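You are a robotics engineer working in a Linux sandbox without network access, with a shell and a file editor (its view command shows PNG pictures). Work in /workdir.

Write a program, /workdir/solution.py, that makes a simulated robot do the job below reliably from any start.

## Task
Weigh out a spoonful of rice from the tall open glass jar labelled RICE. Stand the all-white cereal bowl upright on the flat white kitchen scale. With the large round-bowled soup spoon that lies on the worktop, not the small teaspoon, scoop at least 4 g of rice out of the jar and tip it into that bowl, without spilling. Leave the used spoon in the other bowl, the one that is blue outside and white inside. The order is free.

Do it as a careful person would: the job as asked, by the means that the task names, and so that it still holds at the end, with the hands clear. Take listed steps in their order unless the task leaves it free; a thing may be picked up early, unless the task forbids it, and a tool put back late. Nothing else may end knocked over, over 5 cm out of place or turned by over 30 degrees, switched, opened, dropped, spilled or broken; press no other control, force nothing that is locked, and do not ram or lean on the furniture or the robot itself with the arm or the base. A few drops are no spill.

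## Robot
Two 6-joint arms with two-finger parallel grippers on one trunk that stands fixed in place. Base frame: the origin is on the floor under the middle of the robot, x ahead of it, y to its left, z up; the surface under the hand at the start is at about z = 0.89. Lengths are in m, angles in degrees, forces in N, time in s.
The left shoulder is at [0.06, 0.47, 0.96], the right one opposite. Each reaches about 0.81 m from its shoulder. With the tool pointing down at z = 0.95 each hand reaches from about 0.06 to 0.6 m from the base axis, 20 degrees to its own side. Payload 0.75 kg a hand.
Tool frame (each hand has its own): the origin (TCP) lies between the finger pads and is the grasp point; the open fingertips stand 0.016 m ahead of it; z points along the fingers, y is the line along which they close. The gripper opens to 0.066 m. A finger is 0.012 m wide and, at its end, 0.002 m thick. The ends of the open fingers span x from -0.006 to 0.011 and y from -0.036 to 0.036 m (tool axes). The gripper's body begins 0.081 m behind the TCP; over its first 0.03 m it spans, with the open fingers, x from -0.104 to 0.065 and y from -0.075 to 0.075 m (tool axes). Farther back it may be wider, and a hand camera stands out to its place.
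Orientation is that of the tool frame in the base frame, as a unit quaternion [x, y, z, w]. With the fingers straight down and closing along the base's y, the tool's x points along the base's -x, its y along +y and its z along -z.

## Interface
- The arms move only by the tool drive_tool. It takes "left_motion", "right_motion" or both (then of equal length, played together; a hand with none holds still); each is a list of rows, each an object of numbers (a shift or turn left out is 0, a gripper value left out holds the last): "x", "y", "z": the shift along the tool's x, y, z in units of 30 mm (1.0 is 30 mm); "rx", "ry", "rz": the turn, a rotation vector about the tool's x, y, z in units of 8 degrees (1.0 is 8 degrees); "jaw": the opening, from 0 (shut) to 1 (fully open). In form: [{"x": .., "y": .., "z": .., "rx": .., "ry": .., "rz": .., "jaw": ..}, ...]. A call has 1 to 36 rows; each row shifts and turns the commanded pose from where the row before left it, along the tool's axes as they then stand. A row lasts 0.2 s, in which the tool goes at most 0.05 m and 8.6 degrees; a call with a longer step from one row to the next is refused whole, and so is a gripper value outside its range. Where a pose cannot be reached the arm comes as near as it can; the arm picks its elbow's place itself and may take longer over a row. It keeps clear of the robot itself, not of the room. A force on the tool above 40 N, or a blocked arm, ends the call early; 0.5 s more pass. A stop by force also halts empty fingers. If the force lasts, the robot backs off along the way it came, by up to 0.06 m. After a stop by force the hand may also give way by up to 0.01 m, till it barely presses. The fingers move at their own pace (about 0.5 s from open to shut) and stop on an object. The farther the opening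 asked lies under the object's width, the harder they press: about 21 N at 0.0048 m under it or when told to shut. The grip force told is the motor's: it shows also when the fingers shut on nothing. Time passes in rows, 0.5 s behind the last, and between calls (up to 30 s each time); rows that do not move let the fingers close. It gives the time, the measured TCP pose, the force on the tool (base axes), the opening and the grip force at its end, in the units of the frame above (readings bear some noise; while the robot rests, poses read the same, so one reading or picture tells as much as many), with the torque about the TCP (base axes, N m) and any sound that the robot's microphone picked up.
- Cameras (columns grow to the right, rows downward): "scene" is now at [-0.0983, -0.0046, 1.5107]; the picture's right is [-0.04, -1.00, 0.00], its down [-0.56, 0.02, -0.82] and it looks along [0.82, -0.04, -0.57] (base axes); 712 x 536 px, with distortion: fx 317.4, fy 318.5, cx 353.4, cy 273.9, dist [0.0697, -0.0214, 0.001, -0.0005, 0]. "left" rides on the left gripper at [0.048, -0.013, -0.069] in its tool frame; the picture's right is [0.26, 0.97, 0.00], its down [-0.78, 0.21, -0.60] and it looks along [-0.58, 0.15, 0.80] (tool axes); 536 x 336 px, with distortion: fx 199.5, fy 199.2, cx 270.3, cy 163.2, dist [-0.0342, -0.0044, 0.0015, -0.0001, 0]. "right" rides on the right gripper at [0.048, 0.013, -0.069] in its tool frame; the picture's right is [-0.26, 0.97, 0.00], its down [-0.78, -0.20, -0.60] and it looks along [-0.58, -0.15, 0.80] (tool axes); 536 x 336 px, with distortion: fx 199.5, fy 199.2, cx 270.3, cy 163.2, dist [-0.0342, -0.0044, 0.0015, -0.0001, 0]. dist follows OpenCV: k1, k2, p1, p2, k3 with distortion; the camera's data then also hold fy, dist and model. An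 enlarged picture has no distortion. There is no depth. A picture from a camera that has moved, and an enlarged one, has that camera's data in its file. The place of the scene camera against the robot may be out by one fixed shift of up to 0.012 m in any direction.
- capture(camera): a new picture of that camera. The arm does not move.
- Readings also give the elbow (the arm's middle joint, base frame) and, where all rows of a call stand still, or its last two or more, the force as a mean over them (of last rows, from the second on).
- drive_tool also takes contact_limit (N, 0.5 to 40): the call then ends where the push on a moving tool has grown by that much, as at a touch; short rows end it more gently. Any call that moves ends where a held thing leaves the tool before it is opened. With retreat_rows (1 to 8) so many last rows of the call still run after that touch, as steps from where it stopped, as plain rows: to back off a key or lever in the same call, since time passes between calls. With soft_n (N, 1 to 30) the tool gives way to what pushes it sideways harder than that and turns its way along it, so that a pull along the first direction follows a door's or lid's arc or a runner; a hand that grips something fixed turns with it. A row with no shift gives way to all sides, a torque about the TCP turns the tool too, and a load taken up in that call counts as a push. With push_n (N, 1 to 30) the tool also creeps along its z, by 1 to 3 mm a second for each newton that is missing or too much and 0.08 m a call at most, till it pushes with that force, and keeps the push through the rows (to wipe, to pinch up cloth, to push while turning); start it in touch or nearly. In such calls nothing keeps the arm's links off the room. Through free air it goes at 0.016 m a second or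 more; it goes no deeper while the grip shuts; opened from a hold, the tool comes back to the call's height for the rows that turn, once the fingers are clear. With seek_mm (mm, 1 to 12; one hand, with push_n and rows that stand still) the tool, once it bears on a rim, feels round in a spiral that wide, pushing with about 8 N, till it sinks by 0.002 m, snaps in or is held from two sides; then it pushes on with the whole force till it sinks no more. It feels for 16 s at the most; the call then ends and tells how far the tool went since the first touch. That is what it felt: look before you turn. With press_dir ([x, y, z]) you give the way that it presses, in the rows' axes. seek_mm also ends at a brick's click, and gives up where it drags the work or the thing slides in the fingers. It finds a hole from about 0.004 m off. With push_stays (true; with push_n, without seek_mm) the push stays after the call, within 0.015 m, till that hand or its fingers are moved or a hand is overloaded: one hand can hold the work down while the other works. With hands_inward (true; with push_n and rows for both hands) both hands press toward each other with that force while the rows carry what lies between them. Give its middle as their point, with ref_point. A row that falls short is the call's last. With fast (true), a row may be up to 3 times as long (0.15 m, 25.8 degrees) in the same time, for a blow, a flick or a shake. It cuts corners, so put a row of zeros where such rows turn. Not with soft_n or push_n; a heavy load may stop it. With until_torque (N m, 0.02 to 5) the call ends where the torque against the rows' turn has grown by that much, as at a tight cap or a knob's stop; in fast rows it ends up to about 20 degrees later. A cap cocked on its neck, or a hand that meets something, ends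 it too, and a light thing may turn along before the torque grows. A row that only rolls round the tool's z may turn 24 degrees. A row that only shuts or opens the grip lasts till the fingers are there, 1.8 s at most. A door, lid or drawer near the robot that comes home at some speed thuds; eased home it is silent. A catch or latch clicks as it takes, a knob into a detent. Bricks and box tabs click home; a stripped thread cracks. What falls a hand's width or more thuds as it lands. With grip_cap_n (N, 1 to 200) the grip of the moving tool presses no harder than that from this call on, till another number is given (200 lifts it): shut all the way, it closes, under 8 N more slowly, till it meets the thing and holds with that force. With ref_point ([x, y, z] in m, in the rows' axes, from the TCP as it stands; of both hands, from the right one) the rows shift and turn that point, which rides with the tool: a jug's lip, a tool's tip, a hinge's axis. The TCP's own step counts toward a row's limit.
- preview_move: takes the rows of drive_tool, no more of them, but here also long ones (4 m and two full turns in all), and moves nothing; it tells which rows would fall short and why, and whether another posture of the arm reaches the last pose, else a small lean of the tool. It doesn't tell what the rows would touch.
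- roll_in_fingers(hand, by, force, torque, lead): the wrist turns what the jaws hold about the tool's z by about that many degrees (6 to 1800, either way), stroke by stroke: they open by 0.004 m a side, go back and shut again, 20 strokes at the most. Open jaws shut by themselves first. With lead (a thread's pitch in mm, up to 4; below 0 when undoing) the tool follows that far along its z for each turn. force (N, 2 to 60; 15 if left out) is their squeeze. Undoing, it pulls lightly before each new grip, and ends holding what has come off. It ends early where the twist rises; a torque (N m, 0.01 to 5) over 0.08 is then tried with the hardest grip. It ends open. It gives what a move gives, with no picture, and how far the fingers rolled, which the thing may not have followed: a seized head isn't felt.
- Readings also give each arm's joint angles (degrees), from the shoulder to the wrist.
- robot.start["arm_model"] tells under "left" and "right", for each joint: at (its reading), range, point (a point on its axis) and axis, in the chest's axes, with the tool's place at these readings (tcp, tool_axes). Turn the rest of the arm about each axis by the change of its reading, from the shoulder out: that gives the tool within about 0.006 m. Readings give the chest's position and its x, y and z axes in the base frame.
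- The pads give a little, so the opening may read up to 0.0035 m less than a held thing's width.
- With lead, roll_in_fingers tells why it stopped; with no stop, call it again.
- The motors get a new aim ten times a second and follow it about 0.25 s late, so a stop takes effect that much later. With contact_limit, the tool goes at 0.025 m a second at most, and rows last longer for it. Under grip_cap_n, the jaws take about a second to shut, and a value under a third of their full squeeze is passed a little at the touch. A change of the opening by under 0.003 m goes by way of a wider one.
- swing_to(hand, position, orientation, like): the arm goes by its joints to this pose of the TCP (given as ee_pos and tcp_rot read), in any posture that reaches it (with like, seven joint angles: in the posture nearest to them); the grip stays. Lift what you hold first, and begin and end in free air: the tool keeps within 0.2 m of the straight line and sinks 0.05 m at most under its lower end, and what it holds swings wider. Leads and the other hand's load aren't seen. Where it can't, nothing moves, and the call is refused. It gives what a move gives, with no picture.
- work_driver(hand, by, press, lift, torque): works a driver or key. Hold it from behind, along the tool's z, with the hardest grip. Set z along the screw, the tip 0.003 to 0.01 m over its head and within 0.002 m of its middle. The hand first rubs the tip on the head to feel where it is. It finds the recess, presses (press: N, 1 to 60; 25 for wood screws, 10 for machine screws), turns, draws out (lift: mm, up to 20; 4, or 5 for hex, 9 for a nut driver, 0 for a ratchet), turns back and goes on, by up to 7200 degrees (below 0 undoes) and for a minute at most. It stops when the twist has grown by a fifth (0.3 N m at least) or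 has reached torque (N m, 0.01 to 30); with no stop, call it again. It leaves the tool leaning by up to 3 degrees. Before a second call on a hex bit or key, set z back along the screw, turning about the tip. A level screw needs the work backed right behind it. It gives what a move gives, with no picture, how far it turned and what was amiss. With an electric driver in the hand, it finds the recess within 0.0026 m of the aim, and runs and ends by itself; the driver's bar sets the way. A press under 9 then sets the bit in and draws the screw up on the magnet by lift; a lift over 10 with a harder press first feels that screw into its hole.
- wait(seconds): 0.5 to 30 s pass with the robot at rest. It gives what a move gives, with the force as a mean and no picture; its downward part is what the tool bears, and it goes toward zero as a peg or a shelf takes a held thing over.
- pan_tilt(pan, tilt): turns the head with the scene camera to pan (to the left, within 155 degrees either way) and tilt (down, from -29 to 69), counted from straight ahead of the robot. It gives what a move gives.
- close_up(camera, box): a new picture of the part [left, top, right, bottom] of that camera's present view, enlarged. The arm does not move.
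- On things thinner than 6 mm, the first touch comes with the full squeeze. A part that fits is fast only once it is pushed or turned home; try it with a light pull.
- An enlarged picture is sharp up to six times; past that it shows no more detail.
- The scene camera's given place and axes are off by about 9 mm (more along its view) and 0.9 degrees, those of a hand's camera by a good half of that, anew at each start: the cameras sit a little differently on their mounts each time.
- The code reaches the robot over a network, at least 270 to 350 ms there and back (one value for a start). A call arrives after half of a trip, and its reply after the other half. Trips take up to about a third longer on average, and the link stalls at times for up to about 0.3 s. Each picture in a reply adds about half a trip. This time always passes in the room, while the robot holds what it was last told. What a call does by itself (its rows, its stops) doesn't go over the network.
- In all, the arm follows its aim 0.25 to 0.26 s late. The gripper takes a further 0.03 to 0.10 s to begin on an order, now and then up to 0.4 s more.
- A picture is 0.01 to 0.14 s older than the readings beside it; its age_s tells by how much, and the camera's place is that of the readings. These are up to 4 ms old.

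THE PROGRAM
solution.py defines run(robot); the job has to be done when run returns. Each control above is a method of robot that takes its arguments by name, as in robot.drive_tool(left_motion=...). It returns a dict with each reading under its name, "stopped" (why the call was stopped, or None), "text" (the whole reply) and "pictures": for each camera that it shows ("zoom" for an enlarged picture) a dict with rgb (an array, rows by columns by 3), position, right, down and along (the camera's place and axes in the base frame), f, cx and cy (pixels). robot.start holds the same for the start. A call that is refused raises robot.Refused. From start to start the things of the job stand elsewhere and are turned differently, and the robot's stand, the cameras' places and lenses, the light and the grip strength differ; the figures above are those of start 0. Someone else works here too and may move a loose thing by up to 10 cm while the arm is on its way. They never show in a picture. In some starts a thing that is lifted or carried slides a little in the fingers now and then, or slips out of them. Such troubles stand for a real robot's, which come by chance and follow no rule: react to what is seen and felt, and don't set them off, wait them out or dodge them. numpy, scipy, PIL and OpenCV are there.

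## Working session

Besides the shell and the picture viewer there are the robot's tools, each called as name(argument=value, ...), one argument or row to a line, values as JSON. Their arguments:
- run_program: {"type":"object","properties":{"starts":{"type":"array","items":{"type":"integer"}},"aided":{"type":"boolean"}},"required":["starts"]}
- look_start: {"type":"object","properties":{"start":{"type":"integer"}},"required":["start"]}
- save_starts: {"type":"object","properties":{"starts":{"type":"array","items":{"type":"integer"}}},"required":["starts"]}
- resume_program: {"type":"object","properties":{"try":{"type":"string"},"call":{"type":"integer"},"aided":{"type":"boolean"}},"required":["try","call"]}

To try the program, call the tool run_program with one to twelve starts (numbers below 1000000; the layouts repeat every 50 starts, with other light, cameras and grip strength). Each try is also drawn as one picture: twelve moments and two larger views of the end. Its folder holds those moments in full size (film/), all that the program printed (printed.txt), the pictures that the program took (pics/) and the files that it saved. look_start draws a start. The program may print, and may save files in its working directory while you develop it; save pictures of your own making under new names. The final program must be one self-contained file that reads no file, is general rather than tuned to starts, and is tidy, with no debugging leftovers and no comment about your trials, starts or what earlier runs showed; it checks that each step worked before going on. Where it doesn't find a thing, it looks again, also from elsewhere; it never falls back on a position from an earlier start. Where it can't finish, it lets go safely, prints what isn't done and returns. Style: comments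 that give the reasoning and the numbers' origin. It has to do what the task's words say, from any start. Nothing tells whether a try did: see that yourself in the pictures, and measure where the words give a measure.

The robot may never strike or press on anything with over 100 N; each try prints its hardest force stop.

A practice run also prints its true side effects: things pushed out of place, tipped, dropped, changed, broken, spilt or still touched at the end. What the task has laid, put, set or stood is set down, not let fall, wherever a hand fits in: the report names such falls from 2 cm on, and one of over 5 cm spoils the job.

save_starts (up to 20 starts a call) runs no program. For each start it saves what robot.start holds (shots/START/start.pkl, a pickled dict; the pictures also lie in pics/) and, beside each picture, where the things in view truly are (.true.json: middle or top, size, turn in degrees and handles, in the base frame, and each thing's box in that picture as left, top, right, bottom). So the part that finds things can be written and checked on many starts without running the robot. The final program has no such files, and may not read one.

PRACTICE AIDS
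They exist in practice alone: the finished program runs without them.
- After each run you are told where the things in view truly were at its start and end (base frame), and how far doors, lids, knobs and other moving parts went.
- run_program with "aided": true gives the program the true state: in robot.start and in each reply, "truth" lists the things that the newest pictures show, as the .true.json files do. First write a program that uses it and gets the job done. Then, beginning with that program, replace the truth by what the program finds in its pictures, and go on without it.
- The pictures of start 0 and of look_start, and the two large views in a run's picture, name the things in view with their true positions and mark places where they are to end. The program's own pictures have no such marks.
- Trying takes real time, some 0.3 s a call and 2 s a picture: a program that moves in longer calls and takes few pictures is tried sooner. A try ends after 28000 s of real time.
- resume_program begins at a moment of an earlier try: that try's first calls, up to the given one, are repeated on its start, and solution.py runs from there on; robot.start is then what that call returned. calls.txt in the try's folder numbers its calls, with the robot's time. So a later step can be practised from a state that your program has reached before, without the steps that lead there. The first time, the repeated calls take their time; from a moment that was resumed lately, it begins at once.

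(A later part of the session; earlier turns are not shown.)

```bash
cd /workdir/dev; cat src/d_arm.py src/e_eyes.py
```

```text
# -------------------------------------------------------------------- arms
# Link lengths and joint ranges are those of the robot's arm model. The joints
# are, from the shoulder out: yaw, lift, elbow, wrist roll, wrist pitch, twist.

UPPER_ARM, FOREARM, WRIST_TO_TCP, ELBOW_OFFSET = 0.3059, 0.300, 0.200, 11.31
LOWEST = np.array([-175, -104, 2, -175, -105, -175])
HIGHEST = np.array([175, 70, 178, 175, 126, 175])
# By friction each joint trails its aim by so much, whichever way it last moved (from moves to and fro).
FRICTION = np.array([0.25, 0.65, 0.43, 0.42, 0.28, 0.15])
DOWN = np.diag([-1.0, 1, -1, 1])
# Points on the hand in the tool's axes: fingertips, fingers, rail, camera and bracket, wrist.
HAND_POINTS = np.r_[lattice((0,), (-0.025, 0.025), (0.016,)), lattice((-0.015, 0.015), (-0.04, 0.04), (-0.04,)),
                    lattice((-0.035, 0.035), np.linspace(-0.075, 0.075, 5), (-0.081, -0.12)),
                    lattice((-0.11, -0.07, 0.06), (-0.025, 0.025), (-0.078, -0.12)),
                    lattice((-0.035, 0.035), (-0.035, 0.035), (-0.16, -0.22))]


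class Arm:
    """One arm. pose is the tool as it is read, aim the tool as it is commanded."""

    def __init__(self, robot, side):
        self.robot, self.side = robot, side
        self.outward = 1 if side == "left" else -1
        self.shoulder = np.array([0.06, 0.47 * self.outward, 0.96])
        self.signs = np.array([-self.outward, 1, 1, -self.outward, 1, -self.outward])
        self.load = None  # points of what the fingers hold, in the tool's axes
        self.held_gap = 0.0
        self.heading = np.zeros(6)  # which way each joint last moved
        self.note(robot.start)
        self.aim = self.pose

    def note(self, reply):
        self.pose = shift(reply[self.side + "_ee_pos"])
        self.pose[:3, :3] = Rotation.from_quat(reply[self.side + "_tcp_rot"]).as_matrix()
        self.gap, self.squeeze = reply[self.side + "_finger_gap"], reply[self.side + "_finger_force"]
        self.joints = np.delete(reply[self.side + "_joint angles"], 2) * self.signs

    def facing(self, T):
        """T turned about its own z so that its x points away from the shoulder."""
        return T @ rot("z", bearing(T[:3, :3].T @ ((place(T) - self.shoulder) * (1, 1, 0))))

    def tool_at(self, joints):
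        yaw, lift, elbow, roll, pitch, twist = joints
        return (shift(self.shoulder) @ rot("z", yaw) @ rot("y", lift + ELBOW_OFFSET) @ shift(0, 0, UPPER_ARM)
                @ rot("y", elbow - ELBOW_OFFSET) @ shift(0, 0, FOREARM)
                @ rot("z", roll) @ rot("y", pitch) @ rot("z", twist) @ shift(0, 0, WRIST_TO_TCP))

    def solve(self, T, roll=None, spare=1.0):
        """The joints for a tool pose, or None.

        Of the wrist's two postures, that nearer to a given roll is taken, else the
        one pitched forward unless it needs a large roll. With spare 1, room is left
        at all limits for the sag and for corrections, and the wrist keeps off its
        straight posture, where the arm can't follow a line.
        """
        wrist = apply(T, (0, 0, -WRIST_TO_TCP)) - self.shoulder
        span = norm(wrist)
        if not 0.13 + 0.03 * spare < span < UPPER_ARM + FOREARM - 0.001 - 0.011 * spare:
            return None
        a, b = UPPER_ARM, FOREARM
        lift = np.degrees(np.arccos(wrist[2] / span) - np.arccos((a * a + span * span - b * b) / (2 * a * span)))
        bend = np.degrees(np.arccos((span * span - a * a - b * b) / (2 * a * b)))
        M = rot("y", -lift - bend) @ rot("z", -bearing(wrist)) @ T
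        joints = np.array([bearing(wrist), lift - ELBOW_OFFSET, bend + ELBOW_OFFSET, bearing(M[:2, 2]),
                           np.degrees(np.arccos(np.clip(M[2, 2], -1, 1))), bearing((-M[2, 0], M[2, 1]))])
        if abs(joints[3]) > 125 if roll is None else abs(wrap(joints[3] - roll)) > 90:
            joints[3:] = wrap(joints[3] + 180), -joints[4], wrap(joints[5] + 180)
        room = np.minimum(joints - LOWEST, HIGHEST - joints).min()
        return joints if room > 1 + 7 * spare and abs(joints[4]) >= 13 * spare else None

    def follows(self, poses, roll=None, spare=1.0):
        """Whether the arm can go through these close-set poses with no joint winding past its end."""
        last = None
        for T in poses:
            joints = self.solve(T, roll, spare)
            if joints is None or last is not None and np.abs(joints - last).max() > 200:
                return False
            last, roll = joints, joints[3]
        return True

    def clearance(self, poses, posts, load=None):
        points = HAND_POINTS if load is None else np.r_[HAND_POINTS, load]
        return distance_to(np.vstack([apply(T, points) for T in poses]), posts).min()

    def holds(self):
        return self.squeeze > 5 and self.gap > 0.001 and abs(self.gap - self.held_gap) < 0.004

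    def check(self, reply):
        self.note(reply)
        if reply["stopped"]:
            self.aim = self.pose
        if self.load is not None and not self.holds():
            self.note(self.robot.wait(seconds=1.0))  # fingers that gave way for a moment shut again
            if not self.holds():
                raise Setback(f"the {self.side} hand lost its hold")
        if reply["stopped"]:
            raise Setback(f"the {self.side} arm was stopped: {reply['stopped']}")

    def swing(self, joints):
        T = self.tool_at(joints)
        try:
            reply = self.robot.swing_to(hand=self.side, position=place(T).tolist(),
                                        orientation=Rotation.from_matrix(T[:3, :3]).as_quat().tolist(),
                                        like=np.insert(joints * self.signs, 2, 0).tolist())
        except self.robot.Refused as refusal:
            if np.abs(joints - self.joints).max() < 30:
                raise Setback(f"the {self.side} arm can't get there: {refusal}")
            self.swing((self.joints + joints) / 2)  # shorter arcs keep nearer to the straight line
            return self.swing(joints)
        self.aim, self.heading = T, np.clip((joints - self.joints) / 3, -1, 1)
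        self.check(reply)

    def travel(self, goal, posts):
        """Swing to a pose, leaning back at the shoulder as far as it takes to clear everything."""
        start, end = self.joints, self.solve(goal, spare=0)
        if end is None:
            raise Setback(f"a pose is out of the {self.side} arm's reach")
        posts = np.r_[posts, [(0, 0, 9, TABLE)]]
        routes = []
        for leans in sorted(product((0, 10, 20, 32), repeat=2), key=sum):
            stops = [start] + [q - (0, lean, 0, 0, 0, 0) for q, lean in zip((start, end), leans) if lean] + [end]
            if min(q[1] for q in stops) < LOWEST[1] + 5:
                continue
            way = [self.tool_at(q) for a, b in zip(stops, stops[1:]) for q in np.linspace(a, b, 12)]
            # Near its ends a route can't have more room than the ends have.
            slack = np.min([self.clearance([T], posts, self.load) - min(0.05, *(
                self.clearance([E], posts, self.load) + 0.2 * norm(place(T) - place(E)) for E in (way[0], way[-1])))
                for T in way])
            routes.append((slack, stops))
            if slack > -0.003:
                break
        slack, stops = max(routes, key=lambda route: route[0])
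        if slack < -0.025:
            raise Setback(f"the {self.side} arm has no free way")
        for joints in stops[1:]:
            self.swing(joints)

    def drive(self, aims, jaw=None, **options):
        """One row for each aim, or more where that step is too long for one."""
        aims = between([self.aim] + aims, 0.04, 8)[1:]
        for first in range(0, len(aims), 36):
            rows = []
            for aim in aims[first:first + 36]:
                step, self.aim = inv(self.aim) @ aim, aim
                values = np.r_[place(step) / 0.03, turn_of(step) / 8].tolist()
                rows.append(dict(zip(("x", "y", "z", "rx", "ry", "rz"), values), **({} if jaw is None else {"jaw": jaw})))
            self.check(self.robot.drive_tool(**{self.side + "_motion": rows}, **options))

    def glide(self, goals, hold=np.eye(4), speed=0.06, turn=20, jaw=None):
        """Take the frame that rides at hold on the tool through the goals, on straight lines.

        The aim leads each joint by its friction. What else it now lies off the
        reading is the sag of the soft joints, and that is kept up too.
        """
        path = [T @ inv(hold) for T in between([self.pose @ hold] + goals, 0.2 * speed, 0.2 * turn)]
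        aims, heading, last = [], self.heading, None
        for T in path:
            roll = (self.joints if last is None else last)[3]
            joints = next((q for q in (self.solve(T, r, spare=0) for r in (roll, roll + 180)) if q is not None), None)
            if joints is None:
                raise Setback(f"a move is out of the {self.side} arm's reach")
            if last is not None:
                heading = np.clip(heading + (joints - last) / 0.1, -1, 1)
            aims.append(self.tool_at(joints + FRICTION * heading))
            last = joints
        sag, lean = place(self.aim) - place(aims[0]), rot(turn_of(self.aim @ inv(aims[0])))
        if norm(sag) > 0.045:
            raise Setback(f"the {self.side} arm doesn't follow its aim")
        self.heading = heading
        self.drive([shift(place(T) + sag) @ lean @ shift(-place(T)) @ T for T in aims[1:]], jaw)

    def reach(self, goal, hold=np.eye(4), within=0.003, **pace):
        """Glide to a goal, and make up twice at most for what friction leaves over."""
        self.glide([goal], hold, **pace)
        for _ in range(2):
            if norm(place(self.pose @ hold) - place(goal)) > within:
                self.glide([goal], hold, speed=0.04)

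    def rise(self, distance):
        """Draw back, half upward and half along the fingers."""
        way = unit((0, 0, 1) - self.pose[:3, 2])
        self.drive([shift(d * way) @ self.aim for d in np.linspace(0, distance, 9)[1:]])

    def set_jaw(self, opening):
        self.drive([self.aim] * 4, jaw=opening)

    def press_down(self, force, most):
        """Creep down till something bears the hand with that force."""
        top = self.pose[2, 3]
        while top - self.pose[2, 3] < most:
            before = place(self.pose)
            self.drive([self.aim] * 10, push_n=force, press_dir=(-self.aim[2, :3]).tolist())
            self.aim = shift(place(self.pose) - before) @ self.aim
            if before[2] - self.pose[2, 3] < 0.002:
                return
        raise Setback(f"the {self.side} hand met nothing on its way down")

    def grip(self, load):
        self.set_jaw(0.0)
        if not 0.001 < self.gap < 0.016:
            raise Setback(f"the {self.side} hand missed its grip")
        self.load, self.held_gap = load, self.gap

    def release(self, opening):
        self.load = None
        self.set_jaw(opening)

    def camera_pose(self, eye, target):
        """The tool pose that holds the hand's camera upright at eye, looking at target."""
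        s = self.outward
        mount = shift(0.048, -0.013 * s, -0.069)
        mount[:3, :3] = Rotation.from_matrix(np.c_[(0.26 * s, 0.97, 0), (-0.78, 0.21 * s, -0.6),
                                                   (-0.58, 0.15 * s, 0.8)]).as_matrix()
        ahead = unit(np.subtract(target, eye))
        right = unit(np.cross(ahead, (0, 0, 1)))
        camera = shift(eye)
        camera[:3, :3] = np.c_[right, np.cross(ahead, right), ahead]
        return camera @ inv(mount)


# ------------------------------------------------------------ finding things

# turn: how far it may be turned, either way; least: the support that a true find
# has; test: what tells it from other things of its shape.
Kind = namedtuple("Kind", "shape height turn least test")
KINDS = {
    "white bowl": Kind(bowl_shape, BOWL_HEIGHT, 0, 0.40, lambda view, T: blueness(view, T) < 0.2),
    "blue bowl": Kind(bowl_shape, BOWL_HEIGHT, 0, 0.40, lambda view, T: blueness(view, T) > 0.2),
    "jar": Kind(jar_shape, RING_HEIGHT, 0, 0.40, lambda view, T: graininess(view, T) > 0.1),
    "scale": Kind(scale_shape, SCALE_HEIGHT, 45, 0.40, lambda view, T: True),
    "spoon": Kind(spoon_shape, DISH[2], 180, 0.45, lambda view, T: darkness(view, T) < 0.72),
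}
RIMS = {"jar": ring_shape, "white bowl": bowl_shape, "blue bowl": bowl_shape}
# Where things are looked for, as middle and half size: as far as both hands reach, or the left one.
WORKTOP, LEFT_WORKTOP = ((0.48, 0.0), (0.30, 0.62)), ((0.47, 0.3), (0.25, 0.33))


def around(shape, T, margin):
    """Points that enclose a thing's outline with a margin."""
    outline = apply(T, shape(apply(inv(T), (0, 0, 1.5)))[:, :3])
    return np.vstack([outline + margin * side for side in np.r_[np.eye(3), -np.eye(3)]])


class Eyes:
    """The cameras, and where the things were last seen."""

    def __init__(self, robot):
        self.robot = robot
        self.fix = {camera: np.eye(4) for camera in ("scene", "left", "right")}
        self.wide, self.seen = {}, {}
        self.calibrated = False

    def forget_calibration(self):
        self.fix = dict.fromkeys(self.fix, np.eye(4))
        self.calibrated = False

    def turn_head(self, pan, tilt):
        self.robot.pan_tilt(pan=pan, tilt=tilt)
        self.forget_calibration()

    def look(self, camera):
        self.wide[camera] = View(self.robot.capture(camera=camera)["pictures"][camera], self.fix[camera])
        return self.wide[camera]

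    def close_up(self, camera, points):
        """An enlarged picture of the points, from a camera that hasn't moved since its last look."""
        reply = self.robot.close_up(camera=camera, box=self.wide[camera].box_round(points))
        return View(reply["pictures"]["zoom"], self.fix[camera])

    def search(self, name, camera):
        """Look for a thing all over the worktop; tell whether it was found."""
        kind, wide = KINDS[name], self.wide[camera]
        z = TABLE + kind.height
        lean = 2 if camera == "scene" else 6  # how far that camera's axes may be off
        middle, half = LEFT_WORKTOP if name == "spoon" else WORKTOP
        if name == "spoon" and camera == "scene":  # its handle is thinner than a pixel of the whole picture
            wide = self.close_up(camera, lattice(*np.c_[np.subtract(middle, half), np.add(middle, half)], (z,)))
        likely = fit([wide], kind.shape, shift(middle, z), (*half, 0, 0, 0, kind.turn),
                     coarse=0.007, fine=0.002, tries=30000 + 600 * kind.turn)
        for _, rough in [f for f in likely if kind.test(wide, f[1])][:4]:
            view = self.close_up(camera, around(kind.shape, rough, 0.025))
            support, T = fit([view], kind.shape, rough, (0.03, 0.03, 0.03, lean, lean, min(kind.turn, 8)))[0]
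            if support > kind.least and kind.test(view, T):
                # Its height is known better than its distance.
                ray = place(T) - view.eye
                self.seen[name] = shift(view.eye + ray * (z - view.eye[2]) / ray[2]) @ rot("z", bearing(T[:2, 0]))
                return True
        return False

    def posts(self, but=()):
        """The things as upright cylinders to keep clear of."""
        posts = []
        for name, T in self.seen.items():
            if name in but or name == "spoon":
                continue
            if name == "scale":
                posts += [(*apply(T, (x, 0, 0))[:2], 0.1, T[2, 3]) for x in (-0.06, 0.025)]
            else:
                posts.append((*T[:2, 3], JAR_RADIUS, JAR_TOP) if name == "jar" else (*T[:2, 3], BOWL_RADIUS, T[2, 3]))
        return np.reshape(posts, (-1, 4))

    def clutter(self):
        """Posts for whatever else darkens the worktop near the spoon, taken to be as tall as a mug."""
        view, spoon = self.wide["scene"], self.seen["spoon"]
        steps = np.arange(-0.4, 0.4, 0.015)
        cells = lattice(steps, steps, (TABLE,)) + place(spoon) * (1, 1, 0)
        cells = cells[cells[:, 0] > self.front_edge() + 0.01]
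        grey = view.sample(cv2.blur(view.rgb, (5, 5)), cells).mean(1)
        cells = cells[(0 < grey) & (grey < 0.5 * np.median(grey[norm(cells - place(spoon), axis=1) < 0.2]))]
        known = np.r_[self.posts(), [(*apply(spoon, (x, 0, 0))[:2], 0.02, TABLE) for x in np.linspace(0, -0.15, 6)]]
        for share in np.linspace(0, 0.3, 12):  # leave out what the known things hide
            cells = cells[distance_to(cells + share * (view.eye - cells), known) > 0.02]
        return np.c_[cells[:, :2], np.tile((0.01, TABLE + 0.1), (len(cells), 1))]

    def front_edge(self):
        """The worktop reaches at least as far forward as the scale that stands on it."""
        return apply(self.seen["scale"], (SCALE_FRONT, 0, 0))[0]

    def calibrate(self):
        """Make the scene camera and the right hand's camera agree, by the three rims that both see.

        The rims are level and of known size and height, which leaves only a common
        shift and turn along the worktop open; the cameras' given poses settle that.
        """
        self.forget_calibration()
        cameras, names, sightings = ("scene", "right"), list(RIMS), []
        for c, camera in enumerate(cameras):
            eye, lean = self.look(camera).eye, (2, 7)[c]
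            for n, name in enumerate(names):
                doubt = 0.025 + np.radians(lean) * norm(place(self.seen[name]) - eye) * c
                view = self.close_up(camera, around(RIMS[name], self.seen[name], doubt))
                support, T = fit([view], RIMS[name], self.seen[name], (doubt, doubt, doubt, lean, lean, 0), tries=60000)[0]
                if support > 0.35:
                    sightings.append((c, n, T))
        if len(sightings) < 2 * len(names):
            raise Setback("the two cameras don't both see the jar and the bowls")
        eyes = [self.wide[camera].eye for camera in cameras]

        def unpack(x):
            fixes = [shift(eye + p[:3]) @ rot(p[3:]) @ shift(-eye) for eye, p in zip(eyes, x[:12].reshape(2, 6))]
            return fixes, [shift(d, 0) @ self.seen[name] for name, d in zip(names, x[12:].reshape(-1, 2))]

        def misfits(x):
            fixes, rims = unpack(x)
            out = [x[:12] / np.repeat([0.009, 0.9, 0.012, 4], 3)]  # how far each camera's pose tends to be off
            for c, n, T in sightings:
                miss, ray = apply(fixes[c], place(T)) - place(rims[n]), unit(place(T) - eyes[c])
                # A rim's direction is seen to 0.5 mm, its distance to 10 mm, its tilt to 1 degree.
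                out += [(miss - 0.95 * ray * (miss @ ray)) / 0.0005, (fixes[c] @ T)[:2, 2] / np.radians(1)]
            return np.hstack(out)

        result = least_squares(misfits, np.zeros(12 + 2 * len(names)))
        if np.abs(result.fun).max() > 5:
            raise Setback("the two cameras disagree")
        fixes, rims = unpack(result.x)
        self.seen.update(zip(names, rims))
        for camera, fix in zip(cameras, fixes):
            self.fix[camera] = fix
            self.wide[camera] = View(self.wide[camera].picture, fix)
        self.calibrated = True

    def spoon_at(self, name, guess, spread):
        """The held spoon's pose over a rim, or None; the rim must still be in place.

        Over a bowl one camera will do, as the hand may hide the spoon from the
        other. That tells the dish's direction well, but not its distance.
        """
        rim = self.seen[name]
        points = np.r_[around(RIMS[name], rim, 0.015), around(held_spoon_shape, guess, spread[0])]
        views = [self.close_up(camera, points) for camera in ("scene", "right")]
        support, T = fit(views, RIMS[name], rim, (0.015, 0.015, 0, 0, 0, 0), tries=1000)[0]
        if support < 0.4:
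            raise Setback(f"the {name} is no longer where it was")
        self.seen[name] = T
        _, T = fit(views, held_spoon_shape, guess, spread, tries=40000)[0]
        if min(view.shows(held_spoon_shape, T) for view in views) > 0.4:
            return T
        if name == "jar":
            return None
        support, T, eye = max(((*fit([view], held_spoon_shape, guess, spread, tries=40000)[0], view.eye)
                               for view in views), key=lambda found: found[0])
        miss, ray = place(T) - place(guess), unit(place(T) - eye)
        return shift(miss - ray * (miss @ ray)) @ guess if support > 0.45 else None

    def sees_spoon_near(self, guess):
        view = self.close_up("scene", around(spoon_shape, guess, 0.04))
        return fit([view], spoon_shape, guess, (0.025, 0.025, 0.02, 25, 10, 30), tries=60000)[0][0] > 0.4

    def read_scale(self, camera):
        """The grams on the display, or None."""
        self.look(camera)
        view = self.close_up(camera, around(display_shape, self.seen["scale"], 0.02))
        support, T = fit([view], display_shape, self.seen["scale"], (0.03, 0.03, 0.02, 0, 0, 4))[0]
        return grams_on(view, T) if support > 0.6 else None
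```

```bash
cd /workdir/dev; cat src/f_job.py
```

```text
# ------------------------------------------------------------------ the job

LEAST_GRAMS = 5  # two readings rounded to the gram that lie 5 apart are at least 4 g apart
MOST_SPOONFULS, MOST_SETBACKS = 6, 10
BLIND_GRAMS = 2  # what a spoonful is counted as if the display can't be read: a third of a full one
STEEPEST = 53  # a dive at this pitch brings up about 9 g, one at 47 degrees 5 g
CARRY_Z = JAR_TOP + 0.055  # the spoon may truly be 0.02 m lower than it is read
CARRY_PITCH = 8  # rice stays on the spoon far beyond this, and the wrist keeps off its straight posture

# The pinch on the white bowl's rim, leaning with its wall, in the frame of the rim facing away from the arm.
RIM_GRIP = shift(-0.061, 0, -0.008) @ rot("y", -18) @ rot("z", 90) @ DOWN
FINGERTIPS = np.array([0.008, 0, 0.016])  # their corner that meets the worktop first
BOWL_POINTS = np.r_[ring(BOWL_RADIUS)[::6], ring(0.03, -BOWL_HEIGHT)[::12]]


def spoon_grip(lean, x=-0.099, turned=0):
    """The tool in the spoon's frame: fingertips on the worktop, leaning toward the dish."""
    return shift(x, 0, -DISH[2]) @ rot("y", -lean) @ rot("z", turned) @ DOWN @ shift(-FINGERTIPS)


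def scoop_path(steepest):
    """The dish's way down into the jar and through the rice, as (forward, down from the mouth, pitch).

    The dish takes up only what its tip passes under, so it goes in at the near side
    and sweeps across, as deep as it can with the handle 4 mm off the mouth. The tip
    keeps as far off the wall, which widens under the neck.
    """
    def deepest(forward, pitch):
        handle = apply(rot("y", pitch), np.insert(HANDLE[:, :2], 1, 0, axis=1) - (0, 0, 0.0012 + 0.004))
        return np.interp(MOUTH_RADIUS + forward, -handle[:, 0], handle[:, 2])

    down = [(-0.006, 0, steepest - 10), (-0.009, 0.014, steepest)]
    sweep = [(s, deepest(s, p), p) for s, p in ((-0.009, steepest), (0.003, steepest), (0.017, steepest),
                                                (0.018, (steepest + 38) / 2), (0.017, 38), (0.011, 33))]
    return down, sweep + [(0.005, 0.013, 27), (0, -0.003, 20), (0, -0.03, CARRY_PITCH + 4)]


class Job:
    def __init__(self, robot):
        self.left, self.right, self.eyes = Arm(robot, "left"), Arm(robot, "right"), Eyes(robot)
        self.seen = self.eyes.seen
        self.hold = None  # the spoon in the left tool's frame, as last seen
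        self.empty = None  # the scale's reading with the empty bowl
        self.pinch = None  # where the left tool took the spoon
        self.laid = None  # the spoon as it was laid, from the blue bowl's middle
        self.grams, self.spoonfuls, self.laden = 0, 0, False

    # Looking round

    def park(self, arm):
        """Beside the worktop's middle and high up, out of the scene camera's view."""
        if arm.load is None:
            arm.travel(shift(0.27, 0.6 * arm.outward, 1.2) @ rot("y", -20) @ DOWN, self.eyes.posts())
        else:
            self.carry(arm.facing(shift(0.42, 0.55, 1.15)) @ rot("y", CARRY_PITCH))

    def carry(self, goal):
        """Take the spoon somewhere; with rice on it, it goes straight and keeps level."""
        if self.laden:
            self.left.glide([goal], self.hold)
        else:
            self.left.travel(goal @ inv(self.hold), self.eyes.posts())

    def find(self, name):
        """Find a thing with the scene camera, else with the head turned, else with a free hand's camera."""
        for head in (None, (20, 38), (-20, 38), (0, 42)):
            if head:
                self.eyes.turn_head(*head)
            self.eyes.look("scene")
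            if self.eyes.search(name, "scene"):
                return
            if name == "spoon":  # it can lie behind the jar, and turning the head doesn't change that
                break
        for arm in (self.left, self.right):
            if arm.load is not None:
                continue
            self.eyes.forget_calibration()
            for x, y in ((0.36, 0.48), (0.30, 0.30)):
                arm.travel(arm.camera_pose((x, y * arm.outward, 1.2), (0.46, 0.28 * arm.outward, TABLE)), self.eyes.posts())
                self.eyes.look(arm.side)
                found = self.eyes.search(name, arm.side)
                if found:
                    break
            self.park(arm)
            if found:
                return
        raise Setback(f"the {name} isn't to be seen")

    def survey(self):
        self.park(self.right)
        self.park(self.left)
        self.eyes.turn_head(0, 42)
        for name in ("scale", "jar", "blue bowl"):
            self.find(name)
        self.find_white_bowl()

    def find_white_bowl(self):
        """Tell whether it stands on the middle of the scale."""
        self.find("white bowl")
        bowl, eye = self.seen["white bowl"], self.eyes.wide["scene"].eye
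        raised = shift((eye - place(bowl)) * SCALE_HEIGHT / (eye[2] - bowl[2, 3])) @ bowl
        if (np.abs(apply(inv(self.seen["scale"]), place(raised))[:2]) < 0.085).all():
            self.seen["white bowl"] = raised

    def bowl_is_on_scale(self):
        return apart(self.seen["white bowl"], self.seen["scale"]) < 0.03

    def steer(self, arm, name, thing, within):
        """A thing as the hand's own camera sees it; that is true to the fingers whatever the arm's error.

        The search is wide enough to find a thing that was moved, rather than a poor likeness in its old place.
        """
        kind = KINDS[name]
        spread = (0.12, 0.12, 0.025, 7, 7, min(kind.turn, 15))
        support, T = fit([self.eyes.look(arm.side)], kind.shape, thing, spread, coarse=0.005, tries=150000)[0]
        if support < 0.4 or apart(T, thing) > within:
            raise Setback(f"the {name} is no longer where it was")
        return T

    # The white bowl

    def stand_bowl_on_scale(self):
        arm, eyes = self.right, self.eyes
        eyes.forget_calibration()
        bowl = arm.facing(self.seen["white bowl"])
        arm.set_jaw(1.0)
        arm.travel(bowl @ RIM_GRIP @ shift(0, 0, -0.09), eyes.posts())
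        bowl = self.steer(arm, "white bowl", bowl, 0.04)
        arm.reach(bowl @ RIM_GRIP @ shift(0, 0, -0.04), jaw=0.7)
        bowl = self.steer(arm, "white bowl", bowl, 0.02)
        arm.reach(bowl @ RIM_GRIP)
        arm.grip(apply(inv(RIM_GRIP), BOWL_POINTS))
        # The hand and the scene camera disagree about the scale much as they do about the bowl.
        error = np.clip(place(bowl) - place(self.seen.pop("white bowl")), -0.02, 0.02)
        hold = inv(arm.pose) @ bowl

        def over_pan(height):
            middle = arm.facing(shift(place(self.seen["scale"]) + error + (0, 0, BOWL_HEIGHT + height)))
            for short in np.linspace(0, 0.025, 6):
                if arm.solve(middle @ shift(-short, 0, 0) @ inv(hold), spare=0.3) is not None:
                    break
            return middle @ shift(-short, 0, 0)

        arm.reach(shift(0, 0, 0.05) @ bowl, hold, within=0.01, speed=0.04)
        arm.reach(over_pan(0.032), hold, within=0.01, speed=0.1)
        eyes.look("scene")
        eyes.search("scale", "scene")
        # The bowl's weight tilts it in the fingers.
        support, T = fit([eyes.look("right")], bowl_shape, arm.pose @ hold, (0.02, 0.02, 0.03, 15, 25, 0), tries=40000)[0]
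        if support > 0.35:
            hold = inv(arm.pose) @ T
        arm.reach(over_pan(0.032), hold, within=0.01)
        arm.reach(over_pan(0.012), hold, speed=0.04)
        arm.press_down(2, 0.05)
        arm.release(0.5)
        arm.glide([arm.pose @ shift(0, 0, -0.07)])
        self.seen["white bowl"] = shift(0, 0, BOWL_HEIGHT) @ self.seen["scale"]
        self.park(arm)
        self.find_white_bowl()
        if not self.bowl_is_on_scale():
            raise Setback("the white bowl doesn't stand on the middle of the scale")

    def post_second_eye(self):
        """Hold the right hand's camera to the right of the scale, looking across the scene camera's view."""
        pan = place(self.seen["scale"])
        self.right.set_jaw(1.0)
        self.right.travel(self.right.camera_pose(pan + (0.01, -0.3, 0.36), pan + (0.01, 0, 0.03)), self.eyes.posts())
        self.eyes.calibrate()

    # Taking the spoon

    def steepest_scoop(self, hold):
        """The steepest dive into the jar that the left arm reaches, with the spoon held so."""
        for steepest in range(STEEPEST, 38, -2):
            if self.left.follows([self.in_jar(*p) @ inv(hold) for p in sum(scoop_path(steepest), [])]):
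                return steepest
        return 0

    def can_grip(self, spoon, grip, posts):
        poses = between([shift(0, 0, 0.06) @ spoon @ grip, spoon @ grip], 0.02, 10)
        return self.left.follows(poses) and self.left.clearance(poses, posts) > 0.015

    def choose_grip(self):
        """A way to take the spoon, and what to keep clear of; the spoon is laid otherwise if it has to be."""
        # The hand leans toward the dish so that it stands upright at the dive. Past
        # 52 degrees its camera would meet the worktop; a far jar needs all of that.
        grips = [spoon_grip(lean) for lean in (46, 52, 40, 34)]
        grips = [grip for grip in grips if self.steepest_scoop(inv(grip)) > 50] or [spoon_grip(52)]
        for _ in range(3):
            self.find("spoon")
            posts = np.r_[self.eyes.posts(), self.eyes.clutter()]
            for grip in grips:
                if self.can_grip(self.seen["spoon"], grip, posts):
                    return grip, posts
            self.turn_spoon(grips[0], posts)
            self.park(self.left)
        raise Setback("the spoon doesn't come to lie where it can be taken")

    def pinch_spoon(self, grip, posts):
        arm, spoon = self.left, self.seen["spoon"]
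        arm.set_jaw(1.0)
        back = 0.05 if grip[1, 1] < 0 else 0  # a hand that is turned round has to stand back to see the dish
        arm.travel(spoon @ shift(back, 0, 0.06) @ grip, posts)
        # The hand's camera sees the spoon from low down, so its height and tilt are left to the worktop.
        along = apply(grip, FINGERTIPS)[0]
        seen = self.steer(arm, "spoon", spoon, 0.04) @ shift(along, 0, 0)
        spoon = shift(seen[:2, 3], spoon[2, 3]) @ rot("z", bearing(seen[:2, 0])) @ shift(-along, 0, 0)
        self.pinch = spoon @ grip
        arm.glide([shift(0, 0, 0.03) @ self.pinch], jaw=0.6)
        arm.reach(shift(0, 0, 0.012) @ self.pinch, speed=0.03)
        arm.press_down(4, 0.04)
        arm.grip(apply(inv(grip), SPOON_POINTS))
        self.hold, self.laden = inv(grip), False
        arm.glide([shift(0, 0, 0.025) @ arm.pose], speed=0.04)

    def put_spoon_down(self):
        """Lower the spoon the last bit onto the worktop, and let go."""
        self.left.press_down(4, 0.08)
        self.left.release(0.6)
        self.left.glide([shift(0, 0, 0.05) @ self.left.pose])

    def put_spoon_back(self):
        self.left.travel(shift(0, 0, 0.07) @ self.pinch, self.eyes.posts())
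        self.left.glide([shift(0, 0, 0.025) @ self.pinch], speed=0.04)
        self.put_spoon_down()

    def turn_spoon(self, final_grip, posts):
        """Lay the spoon, held from above, where the leaning hand can take it."""
        arm, spoon = self.left, self.seen["spoon"]
        grips = [spoon_grip(lean, -0.075, turned) for lean, turned in ((0, 0), (20, 0), (-20, 0), (0, 180))]
        grips = [grip for grip in grips if self.can_grip(spoon, grip, posts)]
        pivot = shift(-0.075, 0, 0)
        start, ways = spoon @ pivot, []
        for move, askew in product(lattice(*[np.linspace(-0.12, 0.12, 9)] * 2, (0,)), (-60, -40, -25, 25)):
            end = arm.facing(shift(place(start) + move)) @ rot("z", askew)
            turn = wrap(bearing(end[:2, 0]) - bearing(start[:2, 0]))
            ways += [(norm(move) + 0.0004 * abs(t), move, t) for t in (turn, turn - 360 * np.sign(turn))]
        for _, move, turn in sorted(ways, key=lambda way: way[0]):
            way = [shift(k * move) @ start @ rot("z", k * turn) @ inv(pivot) for k in np.linspace(0, 1, 13)]
            swept, laid = np.vstack([apply(T, SPOON_POINTS) for T in way]), apply(way[-1], SPOON_POINTS)
            room = min(0.025, distance_to(apply(spoon, SPOON_POINTS), posts).min() - 0.002)
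            if (laid[:, 0].min() < self.eyes.front_edge() + 0.03 or distance_to(swept, posts).min() < room
                    or distance_to(laid, posts).min() < 0.04
                    or not all(self.can_grip(shift(d) @ way[-1], final_grip, posts)
                               for d in lattice((-0.015, 0.015), (-0.015, 0.015), (0,)))):
                continue
            for grip in grips:
                tools = [shift(0, 0, 0.025) @ T @ grip for T in way]
                if arm.follows(tools) and arm.clearance(tools, posts) > 0.015:
                    self.pinch_spoon(grip, posts)
                    error = shift(place(arm.pose) - place(tools[0]))
                    arm.glide([error @ T for T in tools], turn=35)
                    return self.put_spoon_down()
        raise Setback("there is no room to take the spoon")

    # Using the spoon

    def in_jar(self, forward, down, pitch):
        return self.left.facing(self.seen["jar"]) @ shift(forward, 0, MOUTH_OVER_RING - down) @ rot("y", pitch)

    def over_jar(self):
        return self.in_jar(0, JAR_TOP - CARRY_Z, CARRY_PITCH)

    def see_hold(self, name, doubt):
        """Look where the spoon truly is, within doubt (m) of where it should be; tell whether it was seen."""
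        tool = self.left.pose
        T = self.eyes.spoon_at(name, tool @ self.hold, (doubt, doubt, doubt, 900 * doubt, 400 * doubt, 400 * doubt))
        if T is not None:
            self.hold = inv(tool) @ T
        return T is not None

    def must_see_hold(self, name):
        """Look twice; a spoon that has shifted too far in the fingers is put down, to be taken anew."""
        for nudge in (0, 0.02):
            if nudge:
                self.left.glide([shift(0, 0, nudge) @ self.left.pose])
            if self.see_hold(name, 0.035):
                return
        self.put_spoon_back()
        raise Setback("the spoon wasn't seen where the hand should hold it")

    def scoop(self):
        arm = self.left
        self.carry(self.over_jar())
        self.must_see_hold("jar")
        level_hold, level_pitch = self.hold, CARRY_PITCH
        arm.reach(self.in_jar(-0.003, -0.032, 35), self.hold)
        if not self.see_hold("jar", 0.02):
            self.must_see_hold("jar")
        steepest = self.steepest_scoop(self.hold)
        if not steepest:
            raise Setback("the jar is too far off to scoop")
        down, rest = scoop_path(steepest)
        arm.reach(self.in_jar(-0.003, -0.028, 35), self.hold, speed=0.03)
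        arm.glide([self.in_jar(*p) for p in down], self.hold, speed=0.03, turn=15)
        self.see_hold("jar", 0.01)
        # The arm's error changes with its posture: go from that of the steep spoon back to that of the level one.
        steep_pitch, tools = down[-1][2], []
        for p in rest:
            share = np.clip((steep_pitch - p[2]) / (steep_pitch - level_pitch), 0, 1)
            tools.append(self.in_jar(*p) @ inv(blend(self.hold, level_hold, share)))
        self.hold, self.laden = level_hold, True
        arm.glide(tools, speed=0.025, turn=12)
        arm.glide([self.over_jar()], self.hold, speed=0.04)

    def best_path(self, path_of, options, posts, load=None):
        """Of the spoon's paths that the arm can follow, the first with ample room, else the roomiest."""
        best = (0.005, None)
        for option in options:
            tools = [T @ inv(self.hold) for T in between(path_of(*option), 0.03, 15)]
            if self.left.follows(tools):
                best = max(best, (self.left.clearance(tools, posts), option), key=lambda b: b[0])
                if best[0] > 0.035:
                    break
        if best[1] is None:
            raise Setback("the left hand has no room at the bowl")
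        return best[1]

    def pour(self):
        arm = self.left

        def path(askew, side):
            # The rice leaves between 50 and 75 degrees of roll, by the lower edge and a
            # little forward. The rising pitch keeps the handle off the rim.
            bowl = arm.facing(self.seen["white bowl"]) @ rot("z", askew)
            return [bowl @ shift(-0.01, 0.013 * side, z) @ rot("y", pitch) @ rot("x", side * roll)
                    for z, pitch, roll in ((CARRY_Z - bowl[2, 3], CARRY_PITCH, 0), (0.045, CARRY_PITCH, 0), (0.032, 10, 25),
                                           (0.025, 16, 50), (0.022, 21, 75), (0.022, 23, 100))]

        option = self.best_path(path, [(a, side) for side in (1, -1) for a in (10, 0, 20, 30, -10, 40, -20, 50, -30)],
                                self.eyes.posts())
        self.carry(path(*option)[0])
        self.see_hold("white bowl", 0.03)  # if the rice hides its outline, the hold seen at the jar is good enough
        poses = path(*option)
        arm.glide(poses, self.hold, speed=0.04, turn=18)
        self.spoonfuls, self.laden = self.spoonfuls + 1, False
        arm.glide([poses[-1]] * 4 + poses[::-1], self.hold, turn=35)
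        self.park(arm)

    def weigh(self):
        """The scale's reading, or None if no camera can make it out."""
        for camera in ("scene", "scene", "right") if self.eyes.calibrated else ("scene",) * 3:
            grams = self.eyes.read_scale(camera)
            if grams is not None:
                return grams
        return None

    def weigh_out_rice(self):
        while self.grams < LEAST_GRAMS and self.spoonfuls < MOST_SPOONFULS:
            if not self.laden:
                self.scoop()
            self.pour()
            now = self.weigh()
            self.grams = BLIND_GRAMS * self.spoonfuls if None in (now, self.empty) else now - self.empty

    def lay_spoon_in_blue_bowl(self):
        arm = self.left

        def path(askew, pitch):
            # The spoon comes to rest at a pitch of 29 degrees, its dish 0.016 m past the middle
            # and 0.034 m under the rim; a flatter one must be let go from higher up.
            bowl = arm.facing(self.seen["blue bowl"]) @ rot("z", askew)
            return [bowl @ shift(0.016, 0, z) @ rot("y", pitch) for z in (0.05, -0.028 + 0.0015 * (29 - pitch))]

        option = self.best_path(path, [(a, p) for p in (29, 25, 21) for a in (0, 10, -10, 20, -20, 30, 40, 50)],
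                                self.eyes.posts(but=["blue bowl"]))
        self.carry(path(*option)[0])
        self.must_see_hold("blue bowl")
        above, inside = path(*option)
        arm.glide([above, inside], self.hold, speed=0.04)
        arm.reach(inside, self.hold)
        arm.release(0.4)
        self.laid, self.laden = inv(shift(place(self.seen["blue bowl"]))) @ path(option[0], 29)[1], False
        arm.rise(0.07)

    def spoon_is_in_blue_bowl(self):
        if self.laid is not None and not self.eyes.sees_spoon_near(shift(place(self.seen["blue bowl"])) @ self.laid):
            self.laid = None
        return self.laid is not None

    # The whole

    def carry_on(self):
        """Look round, then do whatever is still to be done; tell whether there was nothing."""
        self.survey()
        bowl_stands, spoon_lies = self.bowl_is_on_scale(), self.spoon_is_in_blue_bowl()
        if not bowl_stands:
            self.stand_bowl_on_scale()
        if not self.spoonfuls:
            self.empty = self.weigh()
        if not spoon_lies:
            choice = self.choose_grip() if self.left.load is None else None
            self.post_second_eye()
            if choice:
                self.pinch_spoon(*choice)
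                self.left.glide([shift(0, 0, 0.035) @ self.left.pose])
            self.weigh_out_rice()
            self.lay_spoon_in_blue_bowl()
        return bowl_stands and spoon_lies

    def back_off(self, arm):
        """After a setback: set the bowl down if it is held, and rise clear of everything."""
        if arm.load is not None and (arm is self.right or not arm.holds()):
            arm.load = None
            if arm.gap > 0.001 and arm.squeeze > 5:
                with suppress(Setback):
                    arm.press_down(2, 0.25)
        with suppress(Setback):
            if arm.pose[2, 3] < CARRY_Z + 0.02:
                if arm.load is None:
                    arm.set_jaw(0.6)
                arm.rise(0.08)
        with suppress(Setback):
            if norm(place(arm.aim) - place(arm.pose)) > 0.03:
                arm.swing(arm.joints)  # brings a stray aim back to where the arm is

    def give_up(self):
        """Get rid of the spoon gently, and take the hands away."""
        for way in (self.lay_spoon_in_blue_bowl, self.put_spoon_back):
            with suppress(Setback):
                if self.left.load is not None:
                    way()
        for arm in (self.left, self.right):
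            with suppress(Setback):
                self.park(arm)

    def report(self):
        if not ("white bowl" in self.seen and "scale" in self.seen and self.bowl_is_on_scale()):
            print("Not done: the white bowl doesn't stand on the scale.")
        if self.grams < LEAST_GRAMS:
            print(f"Not done: only {self.grams} g of rice are in the white bowl.")
        if self.laid is None:
            print("Not done: the spoon doesn't lie in the blue bowl.")


def run(robot):
    job = Job(robot)
    for _ in range(MOST_SETBACKS):
        try:
            if job.carry_on():
                break
        except Setback as setback:
            print("Setback:", setback)
            job.back_off(job.left)
            job.back_off(job.right)
    else:
        job.give_up()
    job.report()
```

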